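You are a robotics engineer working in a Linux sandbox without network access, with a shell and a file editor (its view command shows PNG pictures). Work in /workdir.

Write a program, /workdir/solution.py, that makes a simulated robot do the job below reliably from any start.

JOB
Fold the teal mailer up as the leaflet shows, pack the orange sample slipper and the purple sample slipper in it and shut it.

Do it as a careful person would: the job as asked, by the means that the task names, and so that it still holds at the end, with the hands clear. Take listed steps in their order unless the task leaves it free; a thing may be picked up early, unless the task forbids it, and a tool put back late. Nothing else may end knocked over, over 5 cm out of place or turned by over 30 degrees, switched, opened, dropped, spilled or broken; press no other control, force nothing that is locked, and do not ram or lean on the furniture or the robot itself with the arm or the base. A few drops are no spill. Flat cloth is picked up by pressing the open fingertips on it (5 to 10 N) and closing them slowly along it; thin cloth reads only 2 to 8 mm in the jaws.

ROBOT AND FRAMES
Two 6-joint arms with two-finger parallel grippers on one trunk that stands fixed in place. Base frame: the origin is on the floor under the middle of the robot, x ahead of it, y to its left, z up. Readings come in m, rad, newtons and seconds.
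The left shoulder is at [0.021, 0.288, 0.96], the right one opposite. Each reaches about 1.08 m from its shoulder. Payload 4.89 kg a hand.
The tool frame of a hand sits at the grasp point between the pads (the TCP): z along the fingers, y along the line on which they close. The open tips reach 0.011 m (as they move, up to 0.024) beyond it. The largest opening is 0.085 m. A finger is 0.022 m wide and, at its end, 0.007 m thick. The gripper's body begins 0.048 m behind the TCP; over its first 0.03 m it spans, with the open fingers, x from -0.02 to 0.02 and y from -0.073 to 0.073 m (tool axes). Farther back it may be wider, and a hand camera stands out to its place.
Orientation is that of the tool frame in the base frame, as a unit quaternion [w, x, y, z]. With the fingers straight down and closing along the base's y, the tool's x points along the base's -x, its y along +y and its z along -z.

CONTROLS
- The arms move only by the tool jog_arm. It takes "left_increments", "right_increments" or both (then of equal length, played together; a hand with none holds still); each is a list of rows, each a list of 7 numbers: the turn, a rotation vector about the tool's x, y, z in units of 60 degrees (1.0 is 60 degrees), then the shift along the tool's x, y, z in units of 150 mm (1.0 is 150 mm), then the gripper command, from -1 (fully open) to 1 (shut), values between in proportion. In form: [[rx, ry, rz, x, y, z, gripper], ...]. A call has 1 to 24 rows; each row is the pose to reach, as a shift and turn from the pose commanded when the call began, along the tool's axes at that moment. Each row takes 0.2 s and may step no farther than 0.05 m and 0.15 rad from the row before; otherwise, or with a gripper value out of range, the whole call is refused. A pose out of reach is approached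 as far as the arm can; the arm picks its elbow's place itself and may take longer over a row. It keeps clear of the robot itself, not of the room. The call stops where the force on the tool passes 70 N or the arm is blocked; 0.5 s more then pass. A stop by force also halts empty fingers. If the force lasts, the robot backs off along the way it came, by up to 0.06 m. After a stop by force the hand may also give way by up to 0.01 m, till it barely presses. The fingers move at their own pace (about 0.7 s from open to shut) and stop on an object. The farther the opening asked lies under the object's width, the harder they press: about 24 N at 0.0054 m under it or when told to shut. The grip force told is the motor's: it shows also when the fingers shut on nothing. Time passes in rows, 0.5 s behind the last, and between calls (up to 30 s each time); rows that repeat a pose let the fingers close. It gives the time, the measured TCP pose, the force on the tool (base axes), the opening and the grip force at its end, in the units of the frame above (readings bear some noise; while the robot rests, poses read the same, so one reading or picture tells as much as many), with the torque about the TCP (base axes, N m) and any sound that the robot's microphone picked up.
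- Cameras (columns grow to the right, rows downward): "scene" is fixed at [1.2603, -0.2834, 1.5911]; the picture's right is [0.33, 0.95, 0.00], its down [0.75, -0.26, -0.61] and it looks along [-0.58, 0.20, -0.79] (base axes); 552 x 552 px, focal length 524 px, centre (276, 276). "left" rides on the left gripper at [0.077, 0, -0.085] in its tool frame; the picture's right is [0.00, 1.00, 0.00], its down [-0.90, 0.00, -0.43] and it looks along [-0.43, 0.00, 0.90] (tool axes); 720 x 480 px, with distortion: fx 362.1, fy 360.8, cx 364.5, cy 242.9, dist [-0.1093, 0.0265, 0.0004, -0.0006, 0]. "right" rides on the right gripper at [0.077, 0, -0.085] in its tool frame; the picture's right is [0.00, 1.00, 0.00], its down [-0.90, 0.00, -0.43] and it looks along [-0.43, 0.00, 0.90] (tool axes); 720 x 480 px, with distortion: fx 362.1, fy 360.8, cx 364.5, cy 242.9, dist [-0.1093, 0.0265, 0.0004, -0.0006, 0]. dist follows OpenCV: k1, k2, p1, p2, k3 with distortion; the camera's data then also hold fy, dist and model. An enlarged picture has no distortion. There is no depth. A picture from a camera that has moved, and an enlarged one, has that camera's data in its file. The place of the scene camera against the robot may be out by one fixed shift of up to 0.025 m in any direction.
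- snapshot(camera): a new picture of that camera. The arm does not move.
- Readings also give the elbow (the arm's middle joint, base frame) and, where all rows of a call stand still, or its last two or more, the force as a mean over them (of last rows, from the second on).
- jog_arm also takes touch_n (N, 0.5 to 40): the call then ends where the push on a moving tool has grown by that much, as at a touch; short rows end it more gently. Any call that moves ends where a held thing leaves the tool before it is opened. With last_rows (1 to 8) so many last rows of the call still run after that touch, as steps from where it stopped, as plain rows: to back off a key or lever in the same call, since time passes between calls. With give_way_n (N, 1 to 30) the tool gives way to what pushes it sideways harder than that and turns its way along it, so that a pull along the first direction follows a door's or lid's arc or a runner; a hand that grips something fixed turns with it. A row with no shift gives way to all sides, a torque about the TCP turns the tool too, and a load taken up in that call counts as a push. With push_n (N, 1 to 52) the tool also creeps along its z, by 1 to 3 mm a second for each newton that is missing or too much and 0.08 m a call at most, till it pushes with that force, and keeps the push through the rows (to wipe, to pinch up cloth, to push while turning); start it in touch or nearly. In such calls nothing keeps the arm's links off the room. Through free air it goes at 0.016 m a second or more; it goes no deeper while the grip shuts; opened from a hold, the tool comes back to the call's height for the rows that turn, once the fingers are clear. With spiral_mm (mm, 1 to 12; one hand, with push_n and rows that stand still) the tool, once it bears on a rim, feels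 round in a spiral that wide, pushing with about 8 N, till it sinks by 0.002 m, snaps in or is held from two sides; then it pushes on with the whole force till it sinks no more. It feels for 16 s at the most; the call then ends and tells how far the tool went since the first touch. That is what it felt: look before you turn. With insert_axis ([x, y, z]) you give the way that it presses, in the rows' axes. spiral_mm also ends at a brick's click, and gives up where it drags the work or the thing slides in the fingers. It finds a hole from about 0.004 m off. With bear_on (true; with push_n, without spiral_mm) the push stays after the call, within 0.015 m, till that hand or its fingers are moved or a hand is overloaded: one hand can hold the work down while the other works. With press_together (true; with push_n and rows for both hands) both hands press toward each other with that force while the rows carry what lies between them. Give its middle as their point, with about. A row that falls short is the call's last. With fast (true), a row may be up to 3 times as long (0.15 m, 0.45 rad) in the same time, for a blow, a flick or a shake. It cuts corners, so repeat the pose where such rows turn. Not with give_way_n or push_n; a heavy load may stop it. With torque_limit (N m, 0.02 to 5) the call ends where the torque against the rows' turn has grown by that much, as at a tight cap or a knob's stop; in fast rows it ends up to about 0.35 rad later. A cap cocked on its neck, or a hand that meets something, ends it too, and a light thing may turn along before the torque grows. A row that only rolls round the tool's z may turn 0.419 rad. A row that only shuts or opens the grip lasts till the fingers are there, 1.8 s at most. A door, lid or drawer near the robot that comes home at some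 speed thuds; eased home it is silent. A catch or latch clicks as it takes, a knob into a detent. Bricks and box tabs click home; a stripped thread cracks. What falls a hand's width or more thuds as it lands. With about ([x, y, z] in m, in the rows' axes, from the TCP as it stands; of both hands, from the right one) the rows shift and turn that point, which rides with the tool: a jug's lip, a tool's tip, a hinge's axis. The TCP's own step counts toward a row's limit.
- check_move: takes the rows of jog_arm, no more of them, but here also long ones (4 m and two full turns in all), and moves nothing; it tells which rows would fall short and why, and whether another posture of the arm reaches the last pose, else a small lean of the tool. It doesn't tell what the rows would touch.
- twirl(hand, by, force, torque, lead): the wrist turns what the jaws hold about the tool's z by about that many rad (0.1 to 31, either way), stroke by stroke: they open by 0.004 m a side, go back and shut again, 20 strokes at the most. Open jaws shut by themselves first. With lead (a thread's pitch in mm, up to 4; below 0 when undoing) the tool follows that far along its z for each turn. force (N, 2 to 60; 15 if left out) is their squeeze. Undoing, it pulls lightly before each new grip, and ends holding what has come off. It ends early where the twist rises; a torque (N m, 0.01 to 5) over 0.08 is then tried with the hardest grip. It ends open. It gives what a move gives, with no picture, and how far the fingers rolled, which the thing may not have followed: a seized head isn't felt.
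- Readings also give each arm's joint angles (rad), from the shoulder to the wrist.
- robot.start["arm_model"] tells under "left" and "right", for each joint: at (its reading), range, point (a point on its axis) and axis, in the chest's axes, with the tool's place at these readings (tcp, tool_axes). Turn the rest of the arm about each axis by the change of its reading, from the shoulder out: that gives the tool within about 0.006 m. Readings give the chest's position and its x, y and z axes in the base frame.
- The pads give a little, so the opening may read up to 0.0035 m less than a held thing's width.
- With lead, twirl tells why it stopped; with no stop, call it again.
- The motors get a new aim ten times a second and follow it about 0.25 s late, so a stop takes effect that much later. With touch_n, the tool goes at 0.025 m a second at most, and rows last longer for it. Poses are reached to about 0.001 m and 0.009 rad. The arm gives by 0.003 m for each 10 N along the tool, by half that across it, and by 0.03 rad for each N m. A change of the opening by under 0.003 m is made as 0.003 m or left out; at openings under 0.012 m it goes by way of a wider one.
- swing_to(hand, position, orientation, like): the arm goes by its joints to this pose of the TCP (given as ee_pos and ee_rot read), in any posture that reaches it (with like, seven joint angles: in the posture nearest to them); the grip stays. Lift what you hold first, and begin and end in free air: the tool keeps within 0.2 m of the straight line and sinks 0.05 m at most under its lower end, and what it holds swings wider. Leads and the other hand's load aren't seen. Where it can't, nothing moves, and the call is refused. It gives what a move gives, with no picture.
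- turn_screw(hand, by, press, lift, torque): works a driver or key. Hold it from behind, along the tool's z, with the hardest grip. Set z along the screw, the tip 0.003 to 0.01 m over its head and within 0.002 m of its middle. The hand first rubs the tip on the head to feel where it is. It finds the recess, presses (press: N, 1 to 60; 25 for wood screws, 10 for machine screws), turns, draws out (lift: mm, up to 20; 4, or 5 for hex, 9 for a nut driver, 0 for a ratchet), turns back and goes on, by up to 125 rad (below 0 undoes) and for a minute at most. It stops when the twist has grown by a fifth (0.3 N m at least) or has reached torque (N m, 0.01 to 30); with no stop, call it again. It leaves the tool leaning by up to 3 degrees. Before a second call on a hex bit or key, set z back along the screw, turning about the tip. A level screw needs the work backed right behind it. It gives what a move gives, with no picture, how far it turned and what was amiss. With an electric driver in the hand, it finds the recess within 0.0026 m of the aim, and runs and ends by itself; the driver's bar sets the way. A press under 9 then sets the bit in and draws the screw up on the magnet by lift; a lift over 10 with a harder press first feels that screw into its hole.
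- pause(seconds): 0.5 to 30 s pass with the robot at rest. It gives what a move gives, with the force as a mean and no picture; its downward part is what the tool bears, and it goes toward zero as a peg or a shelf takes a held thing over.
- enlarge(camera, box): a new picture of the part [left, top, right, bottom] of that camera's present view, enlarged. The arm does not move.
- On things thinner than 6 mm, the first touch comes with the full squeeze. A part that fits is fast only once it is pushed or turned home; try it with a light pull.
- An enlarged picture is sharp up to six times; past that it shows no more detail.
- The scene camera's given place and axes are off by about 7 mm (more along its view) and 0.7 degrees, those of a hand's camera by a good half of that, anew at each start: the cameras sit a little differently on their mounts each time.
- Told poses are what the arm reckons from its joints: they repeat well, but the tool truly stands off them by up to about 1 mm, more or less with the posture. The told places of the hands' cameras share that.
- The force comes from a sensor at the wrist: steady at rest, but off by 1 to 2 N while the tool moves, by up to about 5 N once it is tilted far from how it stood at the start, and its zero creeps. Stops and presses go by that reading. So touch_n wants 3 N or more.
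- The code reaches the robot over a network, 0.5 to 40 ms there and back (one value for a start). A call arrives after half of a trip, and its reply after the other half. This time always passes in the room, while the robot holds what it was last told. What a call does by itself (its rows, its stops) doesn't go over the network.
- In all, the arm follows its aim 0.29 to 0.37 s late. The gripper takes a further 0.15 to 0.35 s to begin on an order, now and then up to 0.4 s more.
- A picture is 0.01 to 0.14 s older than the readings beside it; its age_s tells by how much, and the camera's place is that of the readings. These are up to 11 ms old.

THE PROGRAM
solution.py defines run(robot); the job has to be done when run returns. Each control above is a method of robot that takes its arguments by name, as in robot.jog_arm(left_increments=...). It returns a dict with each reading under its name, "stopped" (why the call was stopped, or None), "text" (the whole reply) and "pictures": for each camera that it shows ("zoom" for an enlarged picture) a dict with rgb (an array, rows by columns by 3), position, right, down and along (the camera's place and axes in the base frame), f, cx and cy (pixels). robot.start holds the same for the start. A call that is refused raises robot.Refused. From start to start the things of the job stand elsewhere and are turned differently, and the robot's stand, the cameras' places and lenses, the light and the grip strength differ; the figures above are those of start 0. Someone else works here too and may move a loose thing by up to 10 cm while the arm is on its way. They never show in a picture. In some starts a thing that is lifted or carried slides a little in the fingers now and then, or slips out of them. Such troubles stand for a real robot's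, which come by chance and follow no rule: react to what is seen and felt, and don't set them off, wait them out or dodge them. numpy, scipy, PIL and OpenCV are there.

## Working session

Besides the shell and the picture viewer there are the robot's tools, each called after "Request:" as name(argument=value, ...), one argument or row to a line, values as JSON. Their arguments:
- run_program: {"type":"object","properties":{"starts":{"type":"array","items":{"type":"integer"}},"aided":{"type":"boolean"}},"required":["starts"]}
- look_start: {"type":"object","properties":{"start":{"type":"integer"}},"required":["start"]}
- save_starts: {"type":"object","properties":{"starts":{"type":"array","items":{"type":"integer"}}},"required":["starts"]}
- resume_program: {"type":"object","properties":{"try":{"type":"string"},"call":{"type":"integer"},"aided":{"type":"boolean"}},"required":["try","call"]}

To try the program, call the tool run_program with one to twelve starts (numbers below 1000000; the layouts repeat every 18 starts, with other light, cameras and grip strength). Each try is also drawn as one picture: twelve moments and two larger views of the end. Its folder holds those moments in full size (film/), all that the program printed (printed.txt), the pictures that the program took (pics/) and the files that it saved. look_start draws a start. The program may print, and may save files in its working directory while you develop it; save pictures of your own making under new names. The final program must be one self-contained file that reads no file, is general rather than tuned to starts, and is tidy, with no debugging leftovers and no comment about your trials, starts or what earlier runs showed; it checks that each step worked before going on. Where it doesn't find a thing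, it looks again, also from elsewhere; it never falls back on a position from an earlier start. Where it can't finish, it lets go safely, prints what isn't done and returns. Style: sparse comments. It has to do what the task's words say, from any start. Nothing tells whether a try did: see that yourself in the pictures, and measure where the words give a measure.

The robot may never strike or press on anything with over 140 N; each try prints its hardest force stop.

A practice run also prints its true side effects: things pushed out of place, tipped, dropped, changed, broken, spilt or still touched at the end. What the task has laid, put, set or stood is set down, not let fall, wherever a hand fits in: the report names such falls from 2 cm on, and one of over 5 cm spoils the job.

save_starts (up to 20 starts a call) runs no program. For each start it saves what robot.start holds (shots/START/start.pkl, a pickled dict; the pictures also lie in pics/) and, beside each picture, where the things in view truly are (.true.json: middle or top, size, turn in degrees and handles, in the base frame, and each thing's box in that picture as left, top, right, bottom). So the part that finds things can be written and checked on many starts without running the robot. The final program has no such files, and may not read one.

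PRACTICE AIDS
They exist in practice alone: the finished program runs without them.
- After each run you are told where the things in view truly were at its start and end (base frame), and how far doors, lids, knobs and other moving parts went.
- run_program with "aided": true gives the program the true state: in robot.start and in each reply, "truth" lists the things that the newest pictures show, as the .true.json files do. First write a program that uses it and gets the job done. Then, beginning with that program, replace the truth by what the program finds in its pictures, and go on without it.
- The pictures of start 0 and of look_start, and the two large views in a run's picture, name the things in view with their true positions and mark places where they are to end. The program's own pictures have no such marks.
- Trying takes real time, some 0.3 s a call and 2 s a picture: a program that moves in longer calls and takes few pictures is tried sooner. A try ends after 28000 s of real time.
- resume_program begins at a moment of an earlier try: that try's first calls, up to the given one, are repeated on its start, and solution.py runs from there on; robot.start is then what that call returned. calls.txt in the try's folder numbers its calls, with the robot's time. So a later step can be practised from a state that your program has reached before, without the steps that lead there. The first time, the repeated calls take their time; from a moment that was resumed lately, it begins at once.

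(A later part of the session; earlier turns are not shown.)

```bash
cd /workdir && wc -l src/*.py && ls dev && ls runs | tail -20
```

```text
  285 src/a_geometry.py
  225 src/b_motion.py
  172 src/c_paths.py
  151 src/d_views.py
  262 src/e_fit.py
  188 src/f_sight.py
  290 src/g_steps.py
  128 src/h_plan.py
  157 src/i_pack.py
  133 src/j_job.py
 1991 total
__pycache__
a.py
aided.py
build.py
corners.pkl
d.sh
data.py
devtools.py
dry.py
dry2.py
ed.py
hands.py
l.sh
lay.py
lib0.py
mont.py
old_e_steps.py
p.sh
p1.py
packstate.pkl
rec.py
s_drag.py
s_grip.py
s_pack.py
s_probe.py
sides.py
src_051
stance.py
steps.py
t1.py
t10.py
t11.py
t2.py
t3.py
t4.py
t5.py
t6.py
t7.py
t8.py
t9.py
top.py
v1.py
v2.py
v3.py
vis0.py
051_start20
051_start21
051_start23
051_start24
051_start26
051_start28
052_start23
052_start28
053_start23
053_start24
054_start19
054_start23
054_start26
054_start27
054_start28
054_start29
054_start30
054_start34
055_start13
055_start4
```

```bash
cd /workdir && cat src/a_*.py src/b_*.py
```

```text
"""Folds the teal mailer, packs both slippers in it and shuts it. Lengths are in mm, angles in degrees."""
import contextlib
import copy
import itertools
import re

import cv2
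import numpy as np
from scipy.spatial.distance import cdist
from scipy.spatial.transform import Rotation

UP = np.array([0.0, 0.0, 1.0])
HANDS = ("left", "right")
OTHER = {"left": "right", "right": "left"}
SIGN = {"left": -1, "right": 1}
SLIPPERS = ("orange", "purple")


class Trouble(Exception):
    """A step did not go as it should."""


def sin(a):
    return np.sin(np.radians(a))


def cos(a):
    return np.cos(np.radians(a))


def bearing(v):
    return np.degrees(np.arctan2(v[1], v[0]))


def wrap(a, period=360):
    return (a + period / 2) % period - period / 2


def length(v):
    return np.linalg.norm(v, axis=-1)


def unit(v):
    return v / np.maximum(length(v), 1e-9)[..., None]


def heading(a):
    return np.array([cos(a), sin(a), 0.0])


def turn(axis, a):
    return Rotation.from_rotvec(np.radians(a) * np.asarray(axis, float)).as_matrix()


def frame(origin, axes=np.eye(3)):
    T = np.eye(4)
    T[:3, :3], T[:3, 3] = axes, origin
    return T


def apply(T, points):
    return np.asarray(points, float) @ T[:3, :3].T + T[:3, 3]


def placed(x, y, z, yaw):
    return frame([x, y, z], turn(UP, yaw))


def yaw_of(T):
    return bearing(T[:, 0])


def apart(A, B):
    """How far two level frames differ, with each degree counted as 2 mm."""
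    return length((A - B)[:3, 3]) + 2 * abs(wrap(yaw_of(A) - yaw_of(B)))


def grid(*axes):
    return np.stack(np.meshgrid(*axes, indexing="ij"), -1)


# The mailer's own frame: x along its long side, y towards the lid, z up from the table.
CARD = 3.0
HALF_X, HALF_Y = 100.5, 67.6
WALL, EAR_X, WING_X, TUCK_Y = 64.7, 97.3, 89.5, 264.0
LID_Y = HALF_Y + WALL
SIDE, STRIP, INNER = 65.1, 6.9, 62.2


def blank():
    """Each panel of the flat blank: its parent, a point on its crease, the way it extends, its outline."""
    def band(x, y0, y1):
        return [(-x, y0), (x, y0), (x, y1), (-x, y1)]

    corner = [(61.3 + 22 * cos(a), 300 + 22 * sin(a)) for a in (0, 30, 60, 90)]
    tuck = [(83.3, TUCK_Y)] + corner
    panels = {
        "base": (None, None, None, band(HALF_X, -HALF_Y, HALF_Y)),
        "front": ("base", (0, -HALF_Y), 270, band(EAR_X, -LID_Y, -HALF_Y)),
        "back": ("base", (0, HALF_Y), 90, band(EAR_X, HALF_Y, LID_Y)),
        "lid": ("back", (0, LID_Y), 90, band(WING_X, LID_Y, TUCK_Y)),
        "tuck": ("lid", (0, TUCK_Y), 90, tuck + [(-x, y) for x, y in tuck[::-1]]),
    }
    ear = [(EAR_X, 70.5), (157, 70.5), (160.5, 74), (160.5, 114.5), (134, 128), (EAR_X, 130.5)]
    wing = [(WING_X, 135.5), (100, 137.5), (112, 146), (122, 156), (133, 171), (144, 191), (144, 237.5),
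            (WING_X, 256.5)]
    a, b, c = HALF_X + SIDE, HALF_X + SIDE + STRIP, HALF_X + SIDE + STRIP + INNER
    for sx, s in ((1, "right"), (-1, "left")):
        for name, parent, crease, outline in (
                ("front ear", "front", EAR_X, [(x, -y) for x, y in ear]),
                ("back ear", "back", EAR_X, ear),
                ("wing", "lid", WING_X, wing),
                ("wall", "base", HALF_X, [(HALF_X, -69), (a, -69), (a, 69), (HALF_X, 69)]),
                ("strip", s + " wall", a, [(a, -64.7), (b, -64.7), (b, 64.7), (a, 64.7)]),
                ("inner", s + " strip", b, [(b, -64.5), (c, -61.5), (c, 61.5), (b, 64.5)])):
            panels[f"{s} {name}"] = (parent, (sx * crease, 0), 90 - 90 * sx, [(sx * x, y) for x, y in outline])
    for name, (parent, crease, out, outline) in panels.items():
        outline = np.array(outline, float)
        if cv2.contourArea(outline.astype(np.float32), True) < 0:
            outline = outline[::-1]
        panels[name] = (parent, crease, out, outline)
    return panels


PANELS = blank()


def panel_frames(folds):
    """Where each panel of the flat blank goes when the creases stand at these angles."""
    frames = {}
    for name, (parent, crease, out, _) in PANELS.items():
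        if parent is None:
            frames[name] = np.eye(4)
            continue
        R, pivot = turn(heading(out - 90), folds.get(name, 0)), np.r_[crease, CARD / 2]
        frames[name] = frames[parent] @ frame(pivot - R @ pivot, R)
    return frames


def outside(outline, xy):
    """How far points lie outside a convex, anticlockwise outline."""
    edge = np.roll(outline, -1, 0) - outline
    normal = unit(np.c_[edge[:, 1], -edge[:, 0]])
    return (xy @ normal.T - (normal * outline).sum(1)).max(-1)


def card_distance(points, frames, skip=()):
    nearest = np.full(points.shape[:-1], np.inf)
    for name, T in frames.items():
        if name not in skip:
            p = (points - T[:3, 3]) @ T[:3, :3]
            along, across = outside(PANELS[name][3], p[..., :2]), np.abs(p[..., 2] - CARD / 2) - CARD / 2
            nearest = np.minimum(nearest, np.hypot(np.maximum(along, 0), np.maximum(across, 0)))
    return nearest


def card_outline(folds):
    """Points along the edges of all panels."""
    edges = {name: np.linspace(outline, np.roll(outline, 1, 0), 2, endpoint=False).reshape(-1, 2)
             for name, (*_, outline) in PANELS.items()}
    return np.vstack([apply(T, np.c_[edges[name], np.zeros(len(edges[name]))])
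                      for name, T in panel_frames(folds).items()])


# A hand's pose is six numbers and the opening: the fingertips' middle, the lean of the hand's
# body from upright along x and y, and the bearing of its camera side.
def pose(tip, camera, lean=0, towards=0, width=0):
    return np.r_[tip, lean * cos(towards), lean * sin(towards), camera, width]


def moved(p, shift=(0, 0, 0), width=None):
    p = np.array(p, float)
    p[..., :3] += shift
    if width is not None:
        p[..., 6] = width
    return p


def carried(T, p):
    """The same poses with the frame T, which stands level, applied to them."""
    p = np.array(p, float)
    p[..., :3] = apply(T, p[..., :3])
    p[..., 3:5] = p[..., 3:5] @ T[:2, :2].T
    p[..., 5] += yaw_of(T)
    return p


def tool_axes(p):
    p = np.asarray(p, float)
    c, s, o = cos(p[..., 5]), sin(p[..., 5]), np.zeros(p.shape[:-1])
    upright = np.stack([np.stack([c, s, o], -1), np.stack([s, -c, o], -1), np.stack([o, o, o - 1], -1)], -1)
    lean = np.radians(np.stack([-p[..., 4], p[..., 3], o], -1))
    return Rotation.from_rotvec(lean.reshape(-1, 3)).as_matrix().reshape(upright.shape) @ upright


def backed(p, distance):
    return moved(p, -distance * tool_axes(p)[..., 2])


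def pose_from_axes(tip, R, width):
    up = -R[:, 2]
    lean, towards = np.degrees(np.arctan2(np.hypot(*up[:2]), up[2])), bearing(up)
    return pose(tip, bearing(turn(heading(towards + 90), -lean) @ R[:, 0]), lean, towards, width)


def finger_length(width):
    """How far the fingertips reach beyond the TCP; they swing forward as they close."""
    return np.sqrt(57.5 ** 2 - (width / 2 - 5.7) ** 2) - 33


def tcp_of(p):
    R = tool_axes(p)
    return p[..., :3] - R[..., 2] * finger_length(p[..., 6])[..., None], R


def resample(path, step=8.0, degrees=4.0):
    path = np.asarray(path, float)
    out = [path[:1]]
    for a, b in zip(path[:-1], path[1:]):
        n = int(np.ceil(max(length(b[:3] - a[:3]) / step, length(b[3:6] - a[3:6]) / degrees, 1)))
        out.append(a + (b - a) * (np.arange(1, n + 1) / n)[:, None])
    return np.concatenate(out)


def hand_spheres(width):
    """Balls that cover a hand, in its tool frame: x, y, z, radius."""
    y, z, shut = width / 2, finger_length(width), 1 - width / 85
    knuckle = np.array([0, 62 - 7 * shut, -87 + 24 * shut, 10])
    elbow = np.array([0, y + 24, z - 51, 10])
    half = [elbow, knuckle, (elbow + knuckle) / 2, (0, 40, -80, 12)]
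    for x in (-1, 1):
        half += [(7 * x, y + 3, z - 4, 4.3), (6 * x, y + 3.5, z - 11, 5.3), (4 * x, y + 6, z - 21, 8),
                 (4 * x, y + 6, z - 32, 8), (11 * x, y + 7, z - 44, 9), (11 * x, (y + 20) / 2, z / 2 - 61, 9)]
    half = np.array(half, float)
    body = [(0, 0, -96, 34), (0, 0, -122, 42), (0, 0, -150, 43), (0, 0, -178, 43), (0, 0, -208, 43),
            (0, 0, -242, 46), (0, 0, -270, 46), (80, 0, -100, 25), (52, 0, -112, 14), (-43, 0, -91, 19),
            (-43, 0, -112, 19)]
    return np.concatenate([half, half * [1, -1, 1, 1], body])


class Arm:
    """Closed-form kinematics of one arm, elbow up."""

    def __init__(self, model, chest):
        p = np.array(model["point"]) * 1000
        across = np.array(model["axis"][1])
        self.base = chest + p[0]
        self.shoulder_side, self.elbow_side, self.wrist_side = (p[[1, 3, 5]] - p[0]) @ across
        flat = p - np.outer((p - p[0]) @ across, across)
        self.upper, self.fore = length(flat[3] - flat[1]), length(flat[4] - flat[3])
        self.link = np.array(model["axis"][5]) @ (p[6] - p[5]) * np.sign(model["axis"][0][2]) * -1
        self.hand = (np.array(model["tcp"]) * 1000 - p[5]) @ np.array(model["tool_axes"][2])
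        self.load = np.zeros((0, 4))

    def solve(self, p):
        """The reach to spare, the wrist's roll and the balls that cover arm and hand at these poses."""
        p = np.atleast_2d(p)
        tcp, R = tcp_of(p)
        wrist = tcp - self.hand * R[..., 2]
        d = wrist - self.base
        a = np.arctan2(d[:, 1], d[:, 0]) - np.arcsin(np.clip(self.wrist_side / length(d[:, :2]), -1, 1))
        ahead, across = np.c_[np.cos(a), np.sin(a), 0 * a], np.c_[-np.sin(a), np.cos(a), 0 * a]
        link = unit(np.cross(R[..., 2], across))
        corner = wrist - self.link * link
        f, h = ((corner - self.base) * ahead).sum(1), corner[:, 2] - self.base[2]
        span = np.hypot(f, h)
        rise = np.arctan2(h, f) + np.arccos(np.clip(
            (self.upper ** 2 + span ** 2 - self.fore ** 2) / (2 * self.upper * span), -1, 1))
        elbow = self.base + self.upper * (ahead * np.cos(rise)[:, None] + UP * np.sin(rise)[:, None])
        roll = np.degrees(np.arctan2((link * R[..., 1]).sum(1), -(link * R[..., 0]).sum(1)))
        shoulder, inner = across * self.shoulder_side, across * self.elbow_side
        end = corner - across * (self.wrist_side - self.elbow_side)
        links = [(self.base + shoulder * 1.1, elbow + shoulder * 1.1, 6, 62), (elbow + inner, end, 8, 52),
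                 (end - shoulder * 0.1, corner, 3, 47), (corner - 15 * link, wrist, 3, 47),
                 (self.base + shoulder * 1.2, elbow + shoulder * 1.2, 2, 68)]
        balls = [np.c_[u + (v - u) * t, np.full(len(p), r)] for u, v, n, r in links for t in np.linspace(0, 1, n)]
        widths, index = np.unique(np.round(p[:, 6] / 3) * 3, return_inverse=True)
        hand = np.array([np.vstack([hand_spheres(min(w, 85)), self.load]) for w in widths])[index]
        hand[..., :3] = tcp[:, None] + hand[..., :3] @ R.transpose(0, 2, 1)
        beside = hand[..., :3] - (self.base + shoulder * 1.1)[:, None]
        along = unit(elbow - self.base)[:, None]
        beside -= along * (beside * along).sum(-1, keepdims=True).clip(0, self.upper)
        spare = np.minimum.reduce([self.upper + self.fore - span, span - 165, length(d[:, :2]) - 228,
                                   (length(beside) - hand[..., 3]).min(1) - 104])
        return spare, roll, np.concatenate([hand, np.stack(balls, 1)], 1)
from a_geometry import *


SLIPPER_HALF = np.array([69.5, 27.5])
LEAFLET_WIDTH, LEAFLET_HEIGHT, LEAFLET_SLOPE = 420.0, 265.0, 62.0
TABLE_WIDTH = 770.0


def slipper_gap(T, points):
    p = np.abs((points - T[:3, 3]) @ T[:3, :3] - [0, 0, 21]) - [*SLIPPER_HALF - 12, 9]
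    return length(p.clip(0)) - 12


def gap_between(balls, others):
    balls, others = balls.reshape(-1, 4), others.reshape(-1, 4)
    return (cdist(balls[:, :3], others[:, :3]) - others[:, 3] - balls[:, 3:]).min()


class World:
    """What is known of the table and the things on it. The leaflet's frame lies under its front edge."""

    def __init__(self):
        self.box, self.folds = np.eye(4), dict.fromkeys(PANELS, 0.0)
        self.leaflet, self.corner, self.slippers = None, None, {}

    @property
    def table(self):
        return self.box[2, 3]

    def packed(self, name):
        x, y, z = (np.linalg.inv(self.box) @ self.slippers[name])[:3, 3]
        return abs(x) < 35 and abs(y) < 50 and z < 20

    def move_box(self, box):
        for name in filter(self.packed, self.slippers):
            self.slippers[name] = box @ np.linalg.inv(self.box) @ self.slippers[name]
        self.box = box

    def room_distance(self, points):
        p = apply(np.linalg.inv(self.leaflet), points)
        face = p[..., 2] * cos(LEAFLET_SLOPE) - p[..., 1] * sin(LEAFLET_SLOPE)
        leaflet = np.hypot(np.maximum(np.maximum(face, p[..., 2] - LEAFLET_HEIGHT), -p[..., 1]).clip(0),
                           (np.abs(p[..., 0]) - LEAFLET_WIDTH / 2).clip(0))
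        wall = TABLE_WIDTH + 20 - apply(np.linalg.inv(self.corner), points)[..., 1]
        beam = np.hypot((points[..., 0] - 180).clip(0), (points[..., 2] - 810).clip(0))
        post = length(points[..., :2] - [20, 0]) - 35
        return np.minimum.reduce([leaflet, wall, beam, post])

    def slipper_distance(self, points, skip=()):
        return np.minimum.reduce([np.full(points.shape[:-1], 1e3)] + [
            slipper_gap(T, points) for name, T in self.slippers.items() if name not in skip])

    def things_distance(self, points, folds=None, skip=()):
        nearest = np.minimum(points[..., 2] - self.table, self.slipper_distance(points, skip))
        local = apply(np.linalg.inv(self.box), points)
        near = length(local - [0, 40, 0]) < 400
        if "box" not in skip:
            nearest[near] = np.minimum(nearest[near], card_distance(local[near], panel_frames(folds or self.folds), skip))
        return nearest

    def support(self, points):
        """How far points lie inside the table's free edges."""
        return apply(np.linalg.inv(self.corner), points)[..., :2].min(-1)


class Motion:
    """Moves the hands. Poses are given in the base frame."""

    def __init__(self, robot):
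        self.robot, self.reading, self.world = robot, robot.start, World()
        chest = np.array(robot.start["chest position"]) * 1000
        self.arms = {h: Arm(robot.start["arm_model"][h], chest) for h in HANDS}
        self.aim = {h: self.measured(h) for h in HANDS}
        self.random, self.clicks = np.random.default_rng(0), 0

    def call(self, name, **arguments):
        reply = getattr(self.robot, name)(**arguments)
        self.clicks += reply["text"].partition("heard")[2].count("click")
        if "left_ee_pos" in reply:
            self.reading = reply
        return reply

    def tool(self, h):
        w, x, y, z = self.reading[h + "_ee_rot"]
        return frame(np.array(self.reading[h + "_ee_pos"]) * 1000, Rotation.from_quat([x, y, z, w]).as_matrix())

    def width(self, h):
        return float(np.clip(self.reading[h + "_width"] * 1000, 0, 85))

    def holding(self, h):
        return self.width(h) > self.aim[h][6] + 0.8 and self.reading[h + "_grasp_force"] > 2.5

    def measured(self, h):
        T, width = self.tool(h), self.width(h)
        return pose_from_axes(T[:3, 3] + T[:3, 2] * finger_length(width), T[:3, :3], width)

    def force(self, h):
        return np.array(self.reading.get(h + "_mean force", self.reading[h + "_ft_force"]))

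    def rows(self, paths, step, degrees):
        """Cuts the hands' paths, which have as many poses each, into rows of like timing."""
        full = {}
        for h, path in paths.items():
            full[h] = np.vstack([self.aim[h], path])
            full[h][:, 5] = np.unwrap(full[h][:, 5], period=360)
        counts = 1
        for path in full.values():
            shift, turned = np.diff(tcp_of(path)[0], axis=0), np.diff(path[:, 3:6], axis=0)
            angle = length(turned[:, :2]) + np.abs(turned[:, 2])
            counts = np.maximum(counts, np.ceil(np.maximum(length(shift) / step, angle / degrees) - 1e-6))
        return {h: np.concatenate([a + (b - a) * (np.arange(1, n + 1) / n)[:, None]
                                   for a, b, n in zip(path[:-1], path[1:], counts)]) for h, path in full.items()}

    def play(self, paths, step=40, degrees=7.5, rest=0, loose=False, **options):
        """Runs the paths and tells whether a touch ended them. With loose, what slides out of the fingers may go."""
        rows = {h: np.vstack([r] + [r[-1]] * rest) for h, r in self.rows(paths, step, degrees).items()}
        count = len(rows[next(iter(rows))])
        for first in range(0, count, 24):
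            increments = {}
            for h in rows:
                part = rows[h][first:first + 24]
                (tcp, R), (tcp0, R0) = tcp_of(part), tcp_of(self.aim[h])
                increments[h + "_increments"] = np.c_[
                    Rotation.from_matrix(R0.T @ R).as_rotvec() / (np.pi / 3), (tcp - tcp0) @ R0 / 150,
                    np.clip(1 - 2 * part[:, 6] / 85, -1, 1)].tolist()
            reply = self.call("jog_arm", **increments, **options)
            self.aim.update({h: r[first:first + 24][-1] for h, r in rows.items()})
            why = reply["stopped"] or "out of reach" * ("out of reach" in reply["text"])
            if why:
                wanted = dict(self.aim)
                for h in HANDS:
                    self.adopt(h)
                if "as much as was asked" in why:
                    return True
                if "left the tool" not in why or not (loose or any(map(self.holding, rows))):
                    raise Trouble(f"a move was stopped ({why})")
                done = first + int(re.search(r"\d+", why)[0])
                remaining = {h: rows[h][min(done, count - 1):] if h in rows else wanted[h][None] for h in HANDS}
                return self.play(remaining, step, degrees, 0, loose and count > 1, **options)
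        return False

    def adopt(self, h):
        """Takes the place where the hand stands for the one that it was sent to."""
        p, width = self.measured(h), self.aim[h][6]
        self.aim[h] = moved(p, tool_axes(p)[:, 2] * (finger_length(width) - finger_length(p[6])), width)

    def go(self, h, *path, **options):
        return self.play({h: np.vstack(path)}, **options)

    def shift(self, h, by=(0, 0, 0), width=None, **options):
        return self.go(h, moved(self.aim[h], by, width), **options)

    def clearance(self, h, path, other=None, folds=None, skip=(), blunt=False):
        """For each pose: the least room left round the arm, in mm; negative if it cannot be taken."""
        spare, roll, balls = self.arms[h].solve(path)
        centres, radii = balls[..., :3], balls[..., 3]
        theirs = self.arms[OTHER[h]].solve(self.aim[OTHER[h]] if other is None else other)[2][0]
        arms = (cdist(centres.reshape(-1, 3), theirs[:, :3]) - theirs[:, 3]).min(1).reshape(radii.shape)
        room = self.world.room_distance(centres) - radii
        things = self.world.things_distance(centres, folds, skip) - radii
        if blunt:
            things[radii < 8.5] += 15
        return np.minimum.reduce([room.min(1) - 10, things.min(1), (arms - radii).min(1) - 10, spare,
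                                  (171 - np.abs(roll)) * 3])

    def ease(self, h, path, skip=()):
        """Like clearance, but without regard to the mailer and the other arm."""
        spare, roll, balls = self.arms[h].solve(path)
        centres = balls[..., :3]
        room = np.minimum(self.world.room_distance(centres) - 15, self.world.slipper_distance(centres, skip))
        return np.minimum.reduce([(room - balls[..., 3]).min(1), spare - 8, (166 - np.abs(roll)) * 3])

    def slack(self, h, way, margin, **options):
        """By how much a way keeps more than this margin of room round the arm. Less will do near its ends."""
        dense = resample(np.c_[way[:, :5], np.unwrap(way[:, 5], period=360), way[:, 6]], 12, 6)
        if np.abs(self.arms[h].solve(dense)[1]).max() > 174:
            return -np.inf
        gone, room = np.r_[0, np.cumsum(length(np.diff(dense[:, :6], axis=0)))], self.clearance(h, dense, **options)
        return (room - np.minimum(room[0] + 0.15 * gone - 3, room[-1] + 0.15 * (gone[-1] - gone) - 3).clip(None, margin)).min()

    def route(self, h, goal, skip=(), margin=22):
        """Finds a way through free air: back out, cross over at some height, and go in."""
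        start = self.aim[h]
        if self.clearance(h, goal, skip=skip)[0] < -6:
            raise Trouble(f"the {h} hand has no room at its goal")

        def legs(p, height, along_tool, out):
            way = -tool_axes(p)[:, 2] if along_tool else UP
            rise = max(self.world.table + height - p[2], 0)
            first = moved(p, way * min(rise / way[2], out))
            return [first, moved(first, UP * max(self.world.table + height - first[2], 0))]

        def candidates():
            for height in (0, 45, 100, 160, 230, 300):
                for a, b in ((0, 0), (1, 1), (0, 1), (1, 0))[:4 if height else 1]:
                    yield legs(start, height, a, 90), legs(goal, height, b, 90), None
            for _ in range(150):
                height, a, b = self.random.uniform(20, 330), *self.random.integers(0, 2, 2)
                first, last = (legs(p, height, k, self.random.uniform(20, 150)) for p, k in ((start, a), (goal, b)))
                for leg in (first, last):
                    leg[1] = moved(leg[1], np.r_[self.random.normal(0, 50, 2), 0])
                yield first, last, np.r_[self.random.normal(0, 80, 2), self.random.uniform(0, 60)]

        best, near = (-np.inf, None), wrap(goal[5] - start[5])
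        for first, last, detour in candidates():
            for turned in (near, near - 360 * np.sign(near)):
                tail = np.vstack([last[::-1], goal])
                tail[:, 5] = start[5] + turned
                middle = (first[1] + tail[0]) / 2
                if detour is not None:
                    middle = moved(middle, detour) * [1, 1, 1, 0.3, 0.3, 1, 1]
                way = resample(np.vstack([start, *first, middle, tail]), 1e9, 90)
                best = max(best, (self.slack(h, way, margin, skip=skip), way), key=lambda found: found[0])
            if best[0] >= 0:
                break
        if best[0] < -margin / 2:
            raise Trouble(f"no free way for the {h} hand")
        way = best[1]
        return way[np.r_[True, length(np.diff(way, axis=0)) > 1e-6]]

    def travel(self, h, goal, skip=()):
        self.go(h, self.route(h, goal, skip), rest=1)
        if length(tcp_of(self.measured(h))[0] - tcp_of(self.aim[h])[0]) > 3:
            self.adopt(h)
            self.go(h, goal, step=10, rest=1)
```

```bash
cd /workdir && cat src/c_*.py
```

```text
from b_motion import *


# The hands' paths, in the mailer's frame, for its right side; the left side's are their mirror images.
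def mirrored(path, sx):
    path = np.array(path, float)
    if sx < 0:
        path[..., [0, 3]] *= -1
        path[..., 5] = 180 - path[..., 5]
    return path


def tip_radius(p, way):
    """How far the shut fingertips stand out from their middle in this direction."""
    R = tool_axes(p)
    return 11 * abs(way @ R[:, 0]) + 4.5 * abs(way @ R[:, 1])


def against(point, way, p):
    """The pose p, moved so that its fingertips touch a face at this point from the side that way points to."""
    return moved(p, point + way * tip_radius(p, way) - p[:3])


class Edge:
    """A flap's free edge, where the fingers can take it along by friction. It may be slanted to the crease."""

    def __init__(self, panel, crease, out, reach, side, width, slant=0):
        self.panel, self.pivot, self.reach, self.side, self.width = panel, np.r_[crease, 0.0], reach, side, width
        self.out, self.normal = heading(out), heading(out + slant)
        self.hand_over = np.degrees(np.array([0, 7.5, 9]) / reach)

    def state(self, folds):
        """The edge's angle over the table and its distance, seen from the crease."""
        middle = self.pivot + UP * CARD / 2
        d = apply(panel_frames(folds)[self.panel], middle + self.out * self.reach) - middle
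        return bearing([d @ self.out, d[2]]), np.hypot(d @ self.out, d[2])

    def finger(self, angle, reach=None):
        """One finger picks the edge off the table. The hand then tips and turns until the other one laps it."""
        reach, span, facing = self.reach if reach is None else reach, self.width + 7, bearing(self.normal)
        lap, gap = (np.interp(angle, self.hand_over, values) for values in ((-0.7, 6.5, 6.5), (2, 2, -0.7)))
        tilt, turned = np.degrees(np.arcsin([lap / span, gap / span]))
        p = pose(self.pivot + reach * (self.out * cos(angle) + UP * sin(angle)), facing - self.side * turned,
                 tilt, facing + self.side * 90, self.width)
        return moved(p, tool_axes(p) @ [11, self.side * span / 2, 0] - UP * lap
                     + self.normal * (CARD / 2 * sin(angle) + max(gap, 0)))

    def path(self, top):
        return np.array([self.finger(0, self.reach + 9)] + [self.finger(a) for a in (0, 10, top / 2, top)])


def front_edge(sx):
    return Edge("front", (sx * 18.5, -HALF_Y), 270, WALL, sx, 30)


def back_edge(sx):
    return Edge(HANDS[sx > 0] + " wing", (sx * 128, HALF_Y), 90, 243.1 - HALF_Y, -sx, 16, -sx * 19)


def side_edge(sx):
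    return Edge(HANDS[sx > 0] + " inner", (sx * HALF_X, -15), 90 - 90 * sx, SIDE + STRIP + INNER, -sx, 24)


def sweep_path(crease, out, reaches, laps, angles, leans, camera=None):
    """Pushes a flap over from behind, with the fingers lapping its free edge."""
    o, path = heading(out), []
    for a, lean, reach, lap in np.broadcast(angles, leans, reaches, laps):
        along, behind = o * cos(a) + UP * sin(a), o * sin(a) - UP * cos(a)
        touch = reach * along - lap * (o * sin(lean) + UP * cos(lean) if a < 90 - lean else along)
        tip = np.r_[crease, CARD / 2] + CARD / 2 * behind + touch + 11 * (o * cos(lean) - UP * sin(lean))
        path.append(pose(tip, out if camera is None else camera, lean, out))


def front_path(angles):
    return sweep_path((30, -HALF_Y), 270, WALL, np.interp(angles, [10, 25], [6, 13]), angles,
                      np.interp(angles, [65, 125], [14, 10]))


def back_path(angles):
    """Pushes the lid up by its end, then slides down it to fold the back wall itself."""
    return sweep_path((15, HALF_Y), 90, np.interp(angles, [110, 135], [254.4, 70]), 20, angles,
                      np.interp(angles, [60, 110], [0, 15]))


def upright_path():
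    return sweep_path((50, HALF_Y), 90, 254.4, 20, np.arange(60, 98, 6.0), 0, 270)


def ear_path(sy):
    """Swings an ear in and on flat against its wall. Behind the lid the hand leans round the wing."""
    stance = np.array([(-68, 20, 25, 335), (-51, 20, 25, 335), (-17, 26, 10, 340), (0, 31, 0, 335),
                       (34, 30, -19, 330), (68, 20, -20, 330), (119, 6, -15, 310), (172, 5, -25, 310)]
                      if sy > 0 else [(-68, 5, -3, 270), (0, 7, -3, 270), (90, 10, -6, 270), (172, 5, 8, 270)])
    path = []
    for e in np.linspace(-68, 172, 20):
        along, behind = heading(-sy * e), heading(sy * (90 - e))
        point = [EAR_X, sy * HALF_Y, 23] + along * np.interp(e, [0, 60], [50, 45]) + behind * CARD / 2
        hand = [np.interp(e, stance[:, 0], column) for column in stance.T[1:]]
        path.append(against(point, behind, np.r_[0, 0, 0, hand, 0]))


def roll_path():
    """One open hand raises the side wall and rolls it over; the outer finger keeps the wall upright."""
    def inner_finger(x, z, width=56, lean=0):
        return pose([x + width / 2 * cos(lean), 0, z - width / 2 * sin(lean)], 270, lean, 0, width)

    path = [inner_finger(HALF_X + 12 + 134 * cos(a), 134 * sin(a) - 18.5) for a in np.arange(25, 91, 8.0)]
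    path += [inner_finger(100 - 48 * cos(a) + 6 * sin(a), 70 + 48 * sin(a), width, lean) for a, width, lean in (
        (75, 62, 6), (60, 70, 14), (45, 78, 24), (33, 78, 33), (24, 59, 35), (12, 57, 28), (0, 56, 20))]
    path += [inner_finger(*p) for p in ((50, 60, 56, 12), (52, 46, 54, 4), (56, 32, 50), (61, 15, 45))]


def wing_path():
    """Swings a wing in and on flat against the lid, pushing near the lid's crease so that the lid hardly gives."""
    stance = np.array([(-25, 5, 15, 260, 0), (0, 10, 20, 260, 0), (20, 15, 15, 255, 9), (40, 20, 10, 245, 8),
                       (70, 30, 0, 235, 3), (100, 33, -14, 235, 0), (130, 28, -20, 255, -5), (155, 20, -18, 260, -8),
                       (174, 15, -20, 260, -13)])
    path = []
    for w in np.linspace(-25, 174, 20):
        *hand, lid = [np.interp(w, stance[:, 0], column) for column in stance.T[1:]]
        T = panel_frames({"back": 90, "lid": lid, "right wing": w})["right wing"]
        path.append(against(apply(T, [WING_X + 33, LID_Y + 37, 0]), -T[:3, 2], np.r_[0, 0, 0, hand, 0]))


def tuck_path(lid):
    """Buckles the tuck flap forward by pressing on its edge, then pushes it on by its face."""
    path = []
    for lid, tuck, squeeze in ((lid, 0, -8), (lid, 0, 3), (lid + 5, 5, 4), (6, 12, 5), (8, 25, 4), (10, 45, 2),
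                               (12, 65, 1), (14, 77, 0), (20, 86, 0), (27, 95, 0), (33, 104, 0), (38, 110, 0)):
        T = panel_frames({"back": 90, "lid": lid, "tuck": tuck})["tuck"]
        p = pose([0, 0, 0], 270)
        path.append(moved(p, apply(T, [0, 322, 0]) + [0, 3, -squeeze] if lid + tuck < 90 else
                          apply(T, [0, 308, 0]) - [0, 11, 0]))


def shutting_path(camera):
    """With one finger on the lid and one on the tuck flap, leads the flap in behind the front wall."""
    path, width, lean = [], 42, 30
    for lid, tuck in ((12, 45), (18, 55), (24, 68), (30, 82), (40, 96), (50, 108), (58, 114), (64, 114), (68, 113),
                      (72, 110)):
        T = panel_frames({"back": 90, "lid": lid, "tuck": tuck})["tuck"]
        reach = min(width * cos(lid - lean) / sin(tuck) - 1.5, 40)
        front = apply(T, [0, TUCK_Y + reach, 0])
        path.append(pose(front + width / 2 * np.array([0, cos(lean), sin(lean)]), camera, lean, 270, width))
    for lid, width, lean in ((73, 60, 22), (76, 75, 10), (82, 80, 0), (90, 80, 0)):
        rear = apply(panel_frames({"back": 90, "lid": lid})["lid"], [0, TUCK_Y - 33, 0])
        path.append(pose(rear - width / 2 * np.array([0, cos(lean), sin(lean)]), camera, lean, 270, width))


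WALL_TOP = pose([-35, -HALF_Y, 67.7], 270, 20, 180)
BACKSTOP = pose([-8, 75.2, 35], 180, 42, 115)
LID_TOP = pose([0, -55, 68], 270)


def slipper_grips():
    """Ways to take a slipper, in its own frame with x towards the toe, and how much speaks against each."""
    grips = []
    for lean in range(-60, 61, 10):
        for twist in (0, -20, 20):
            cost = abs(lean) / 10 + abs(twist) / 4
            for camera in (90, 270):
                strap = np.r_[0, 0, 17 + 9 * abs(sin(lean)), 10, lean, camera, 76 if twist else 64]
                grips.append(np.r_[carried(placed(31, 0, 0, twist), strap), cost])
                sole = np.r_[0, 0, 3 + 11 * abs(sin(lean)), lean, 0, camera - 90, 82]
                grips += [np.r_[carried(placed(x, 0, 0, twist), sole), cost + 4] for x in (-15, 30)]
    return np.array(grips)[:, :7], np.array(grips)[:, 7]
```

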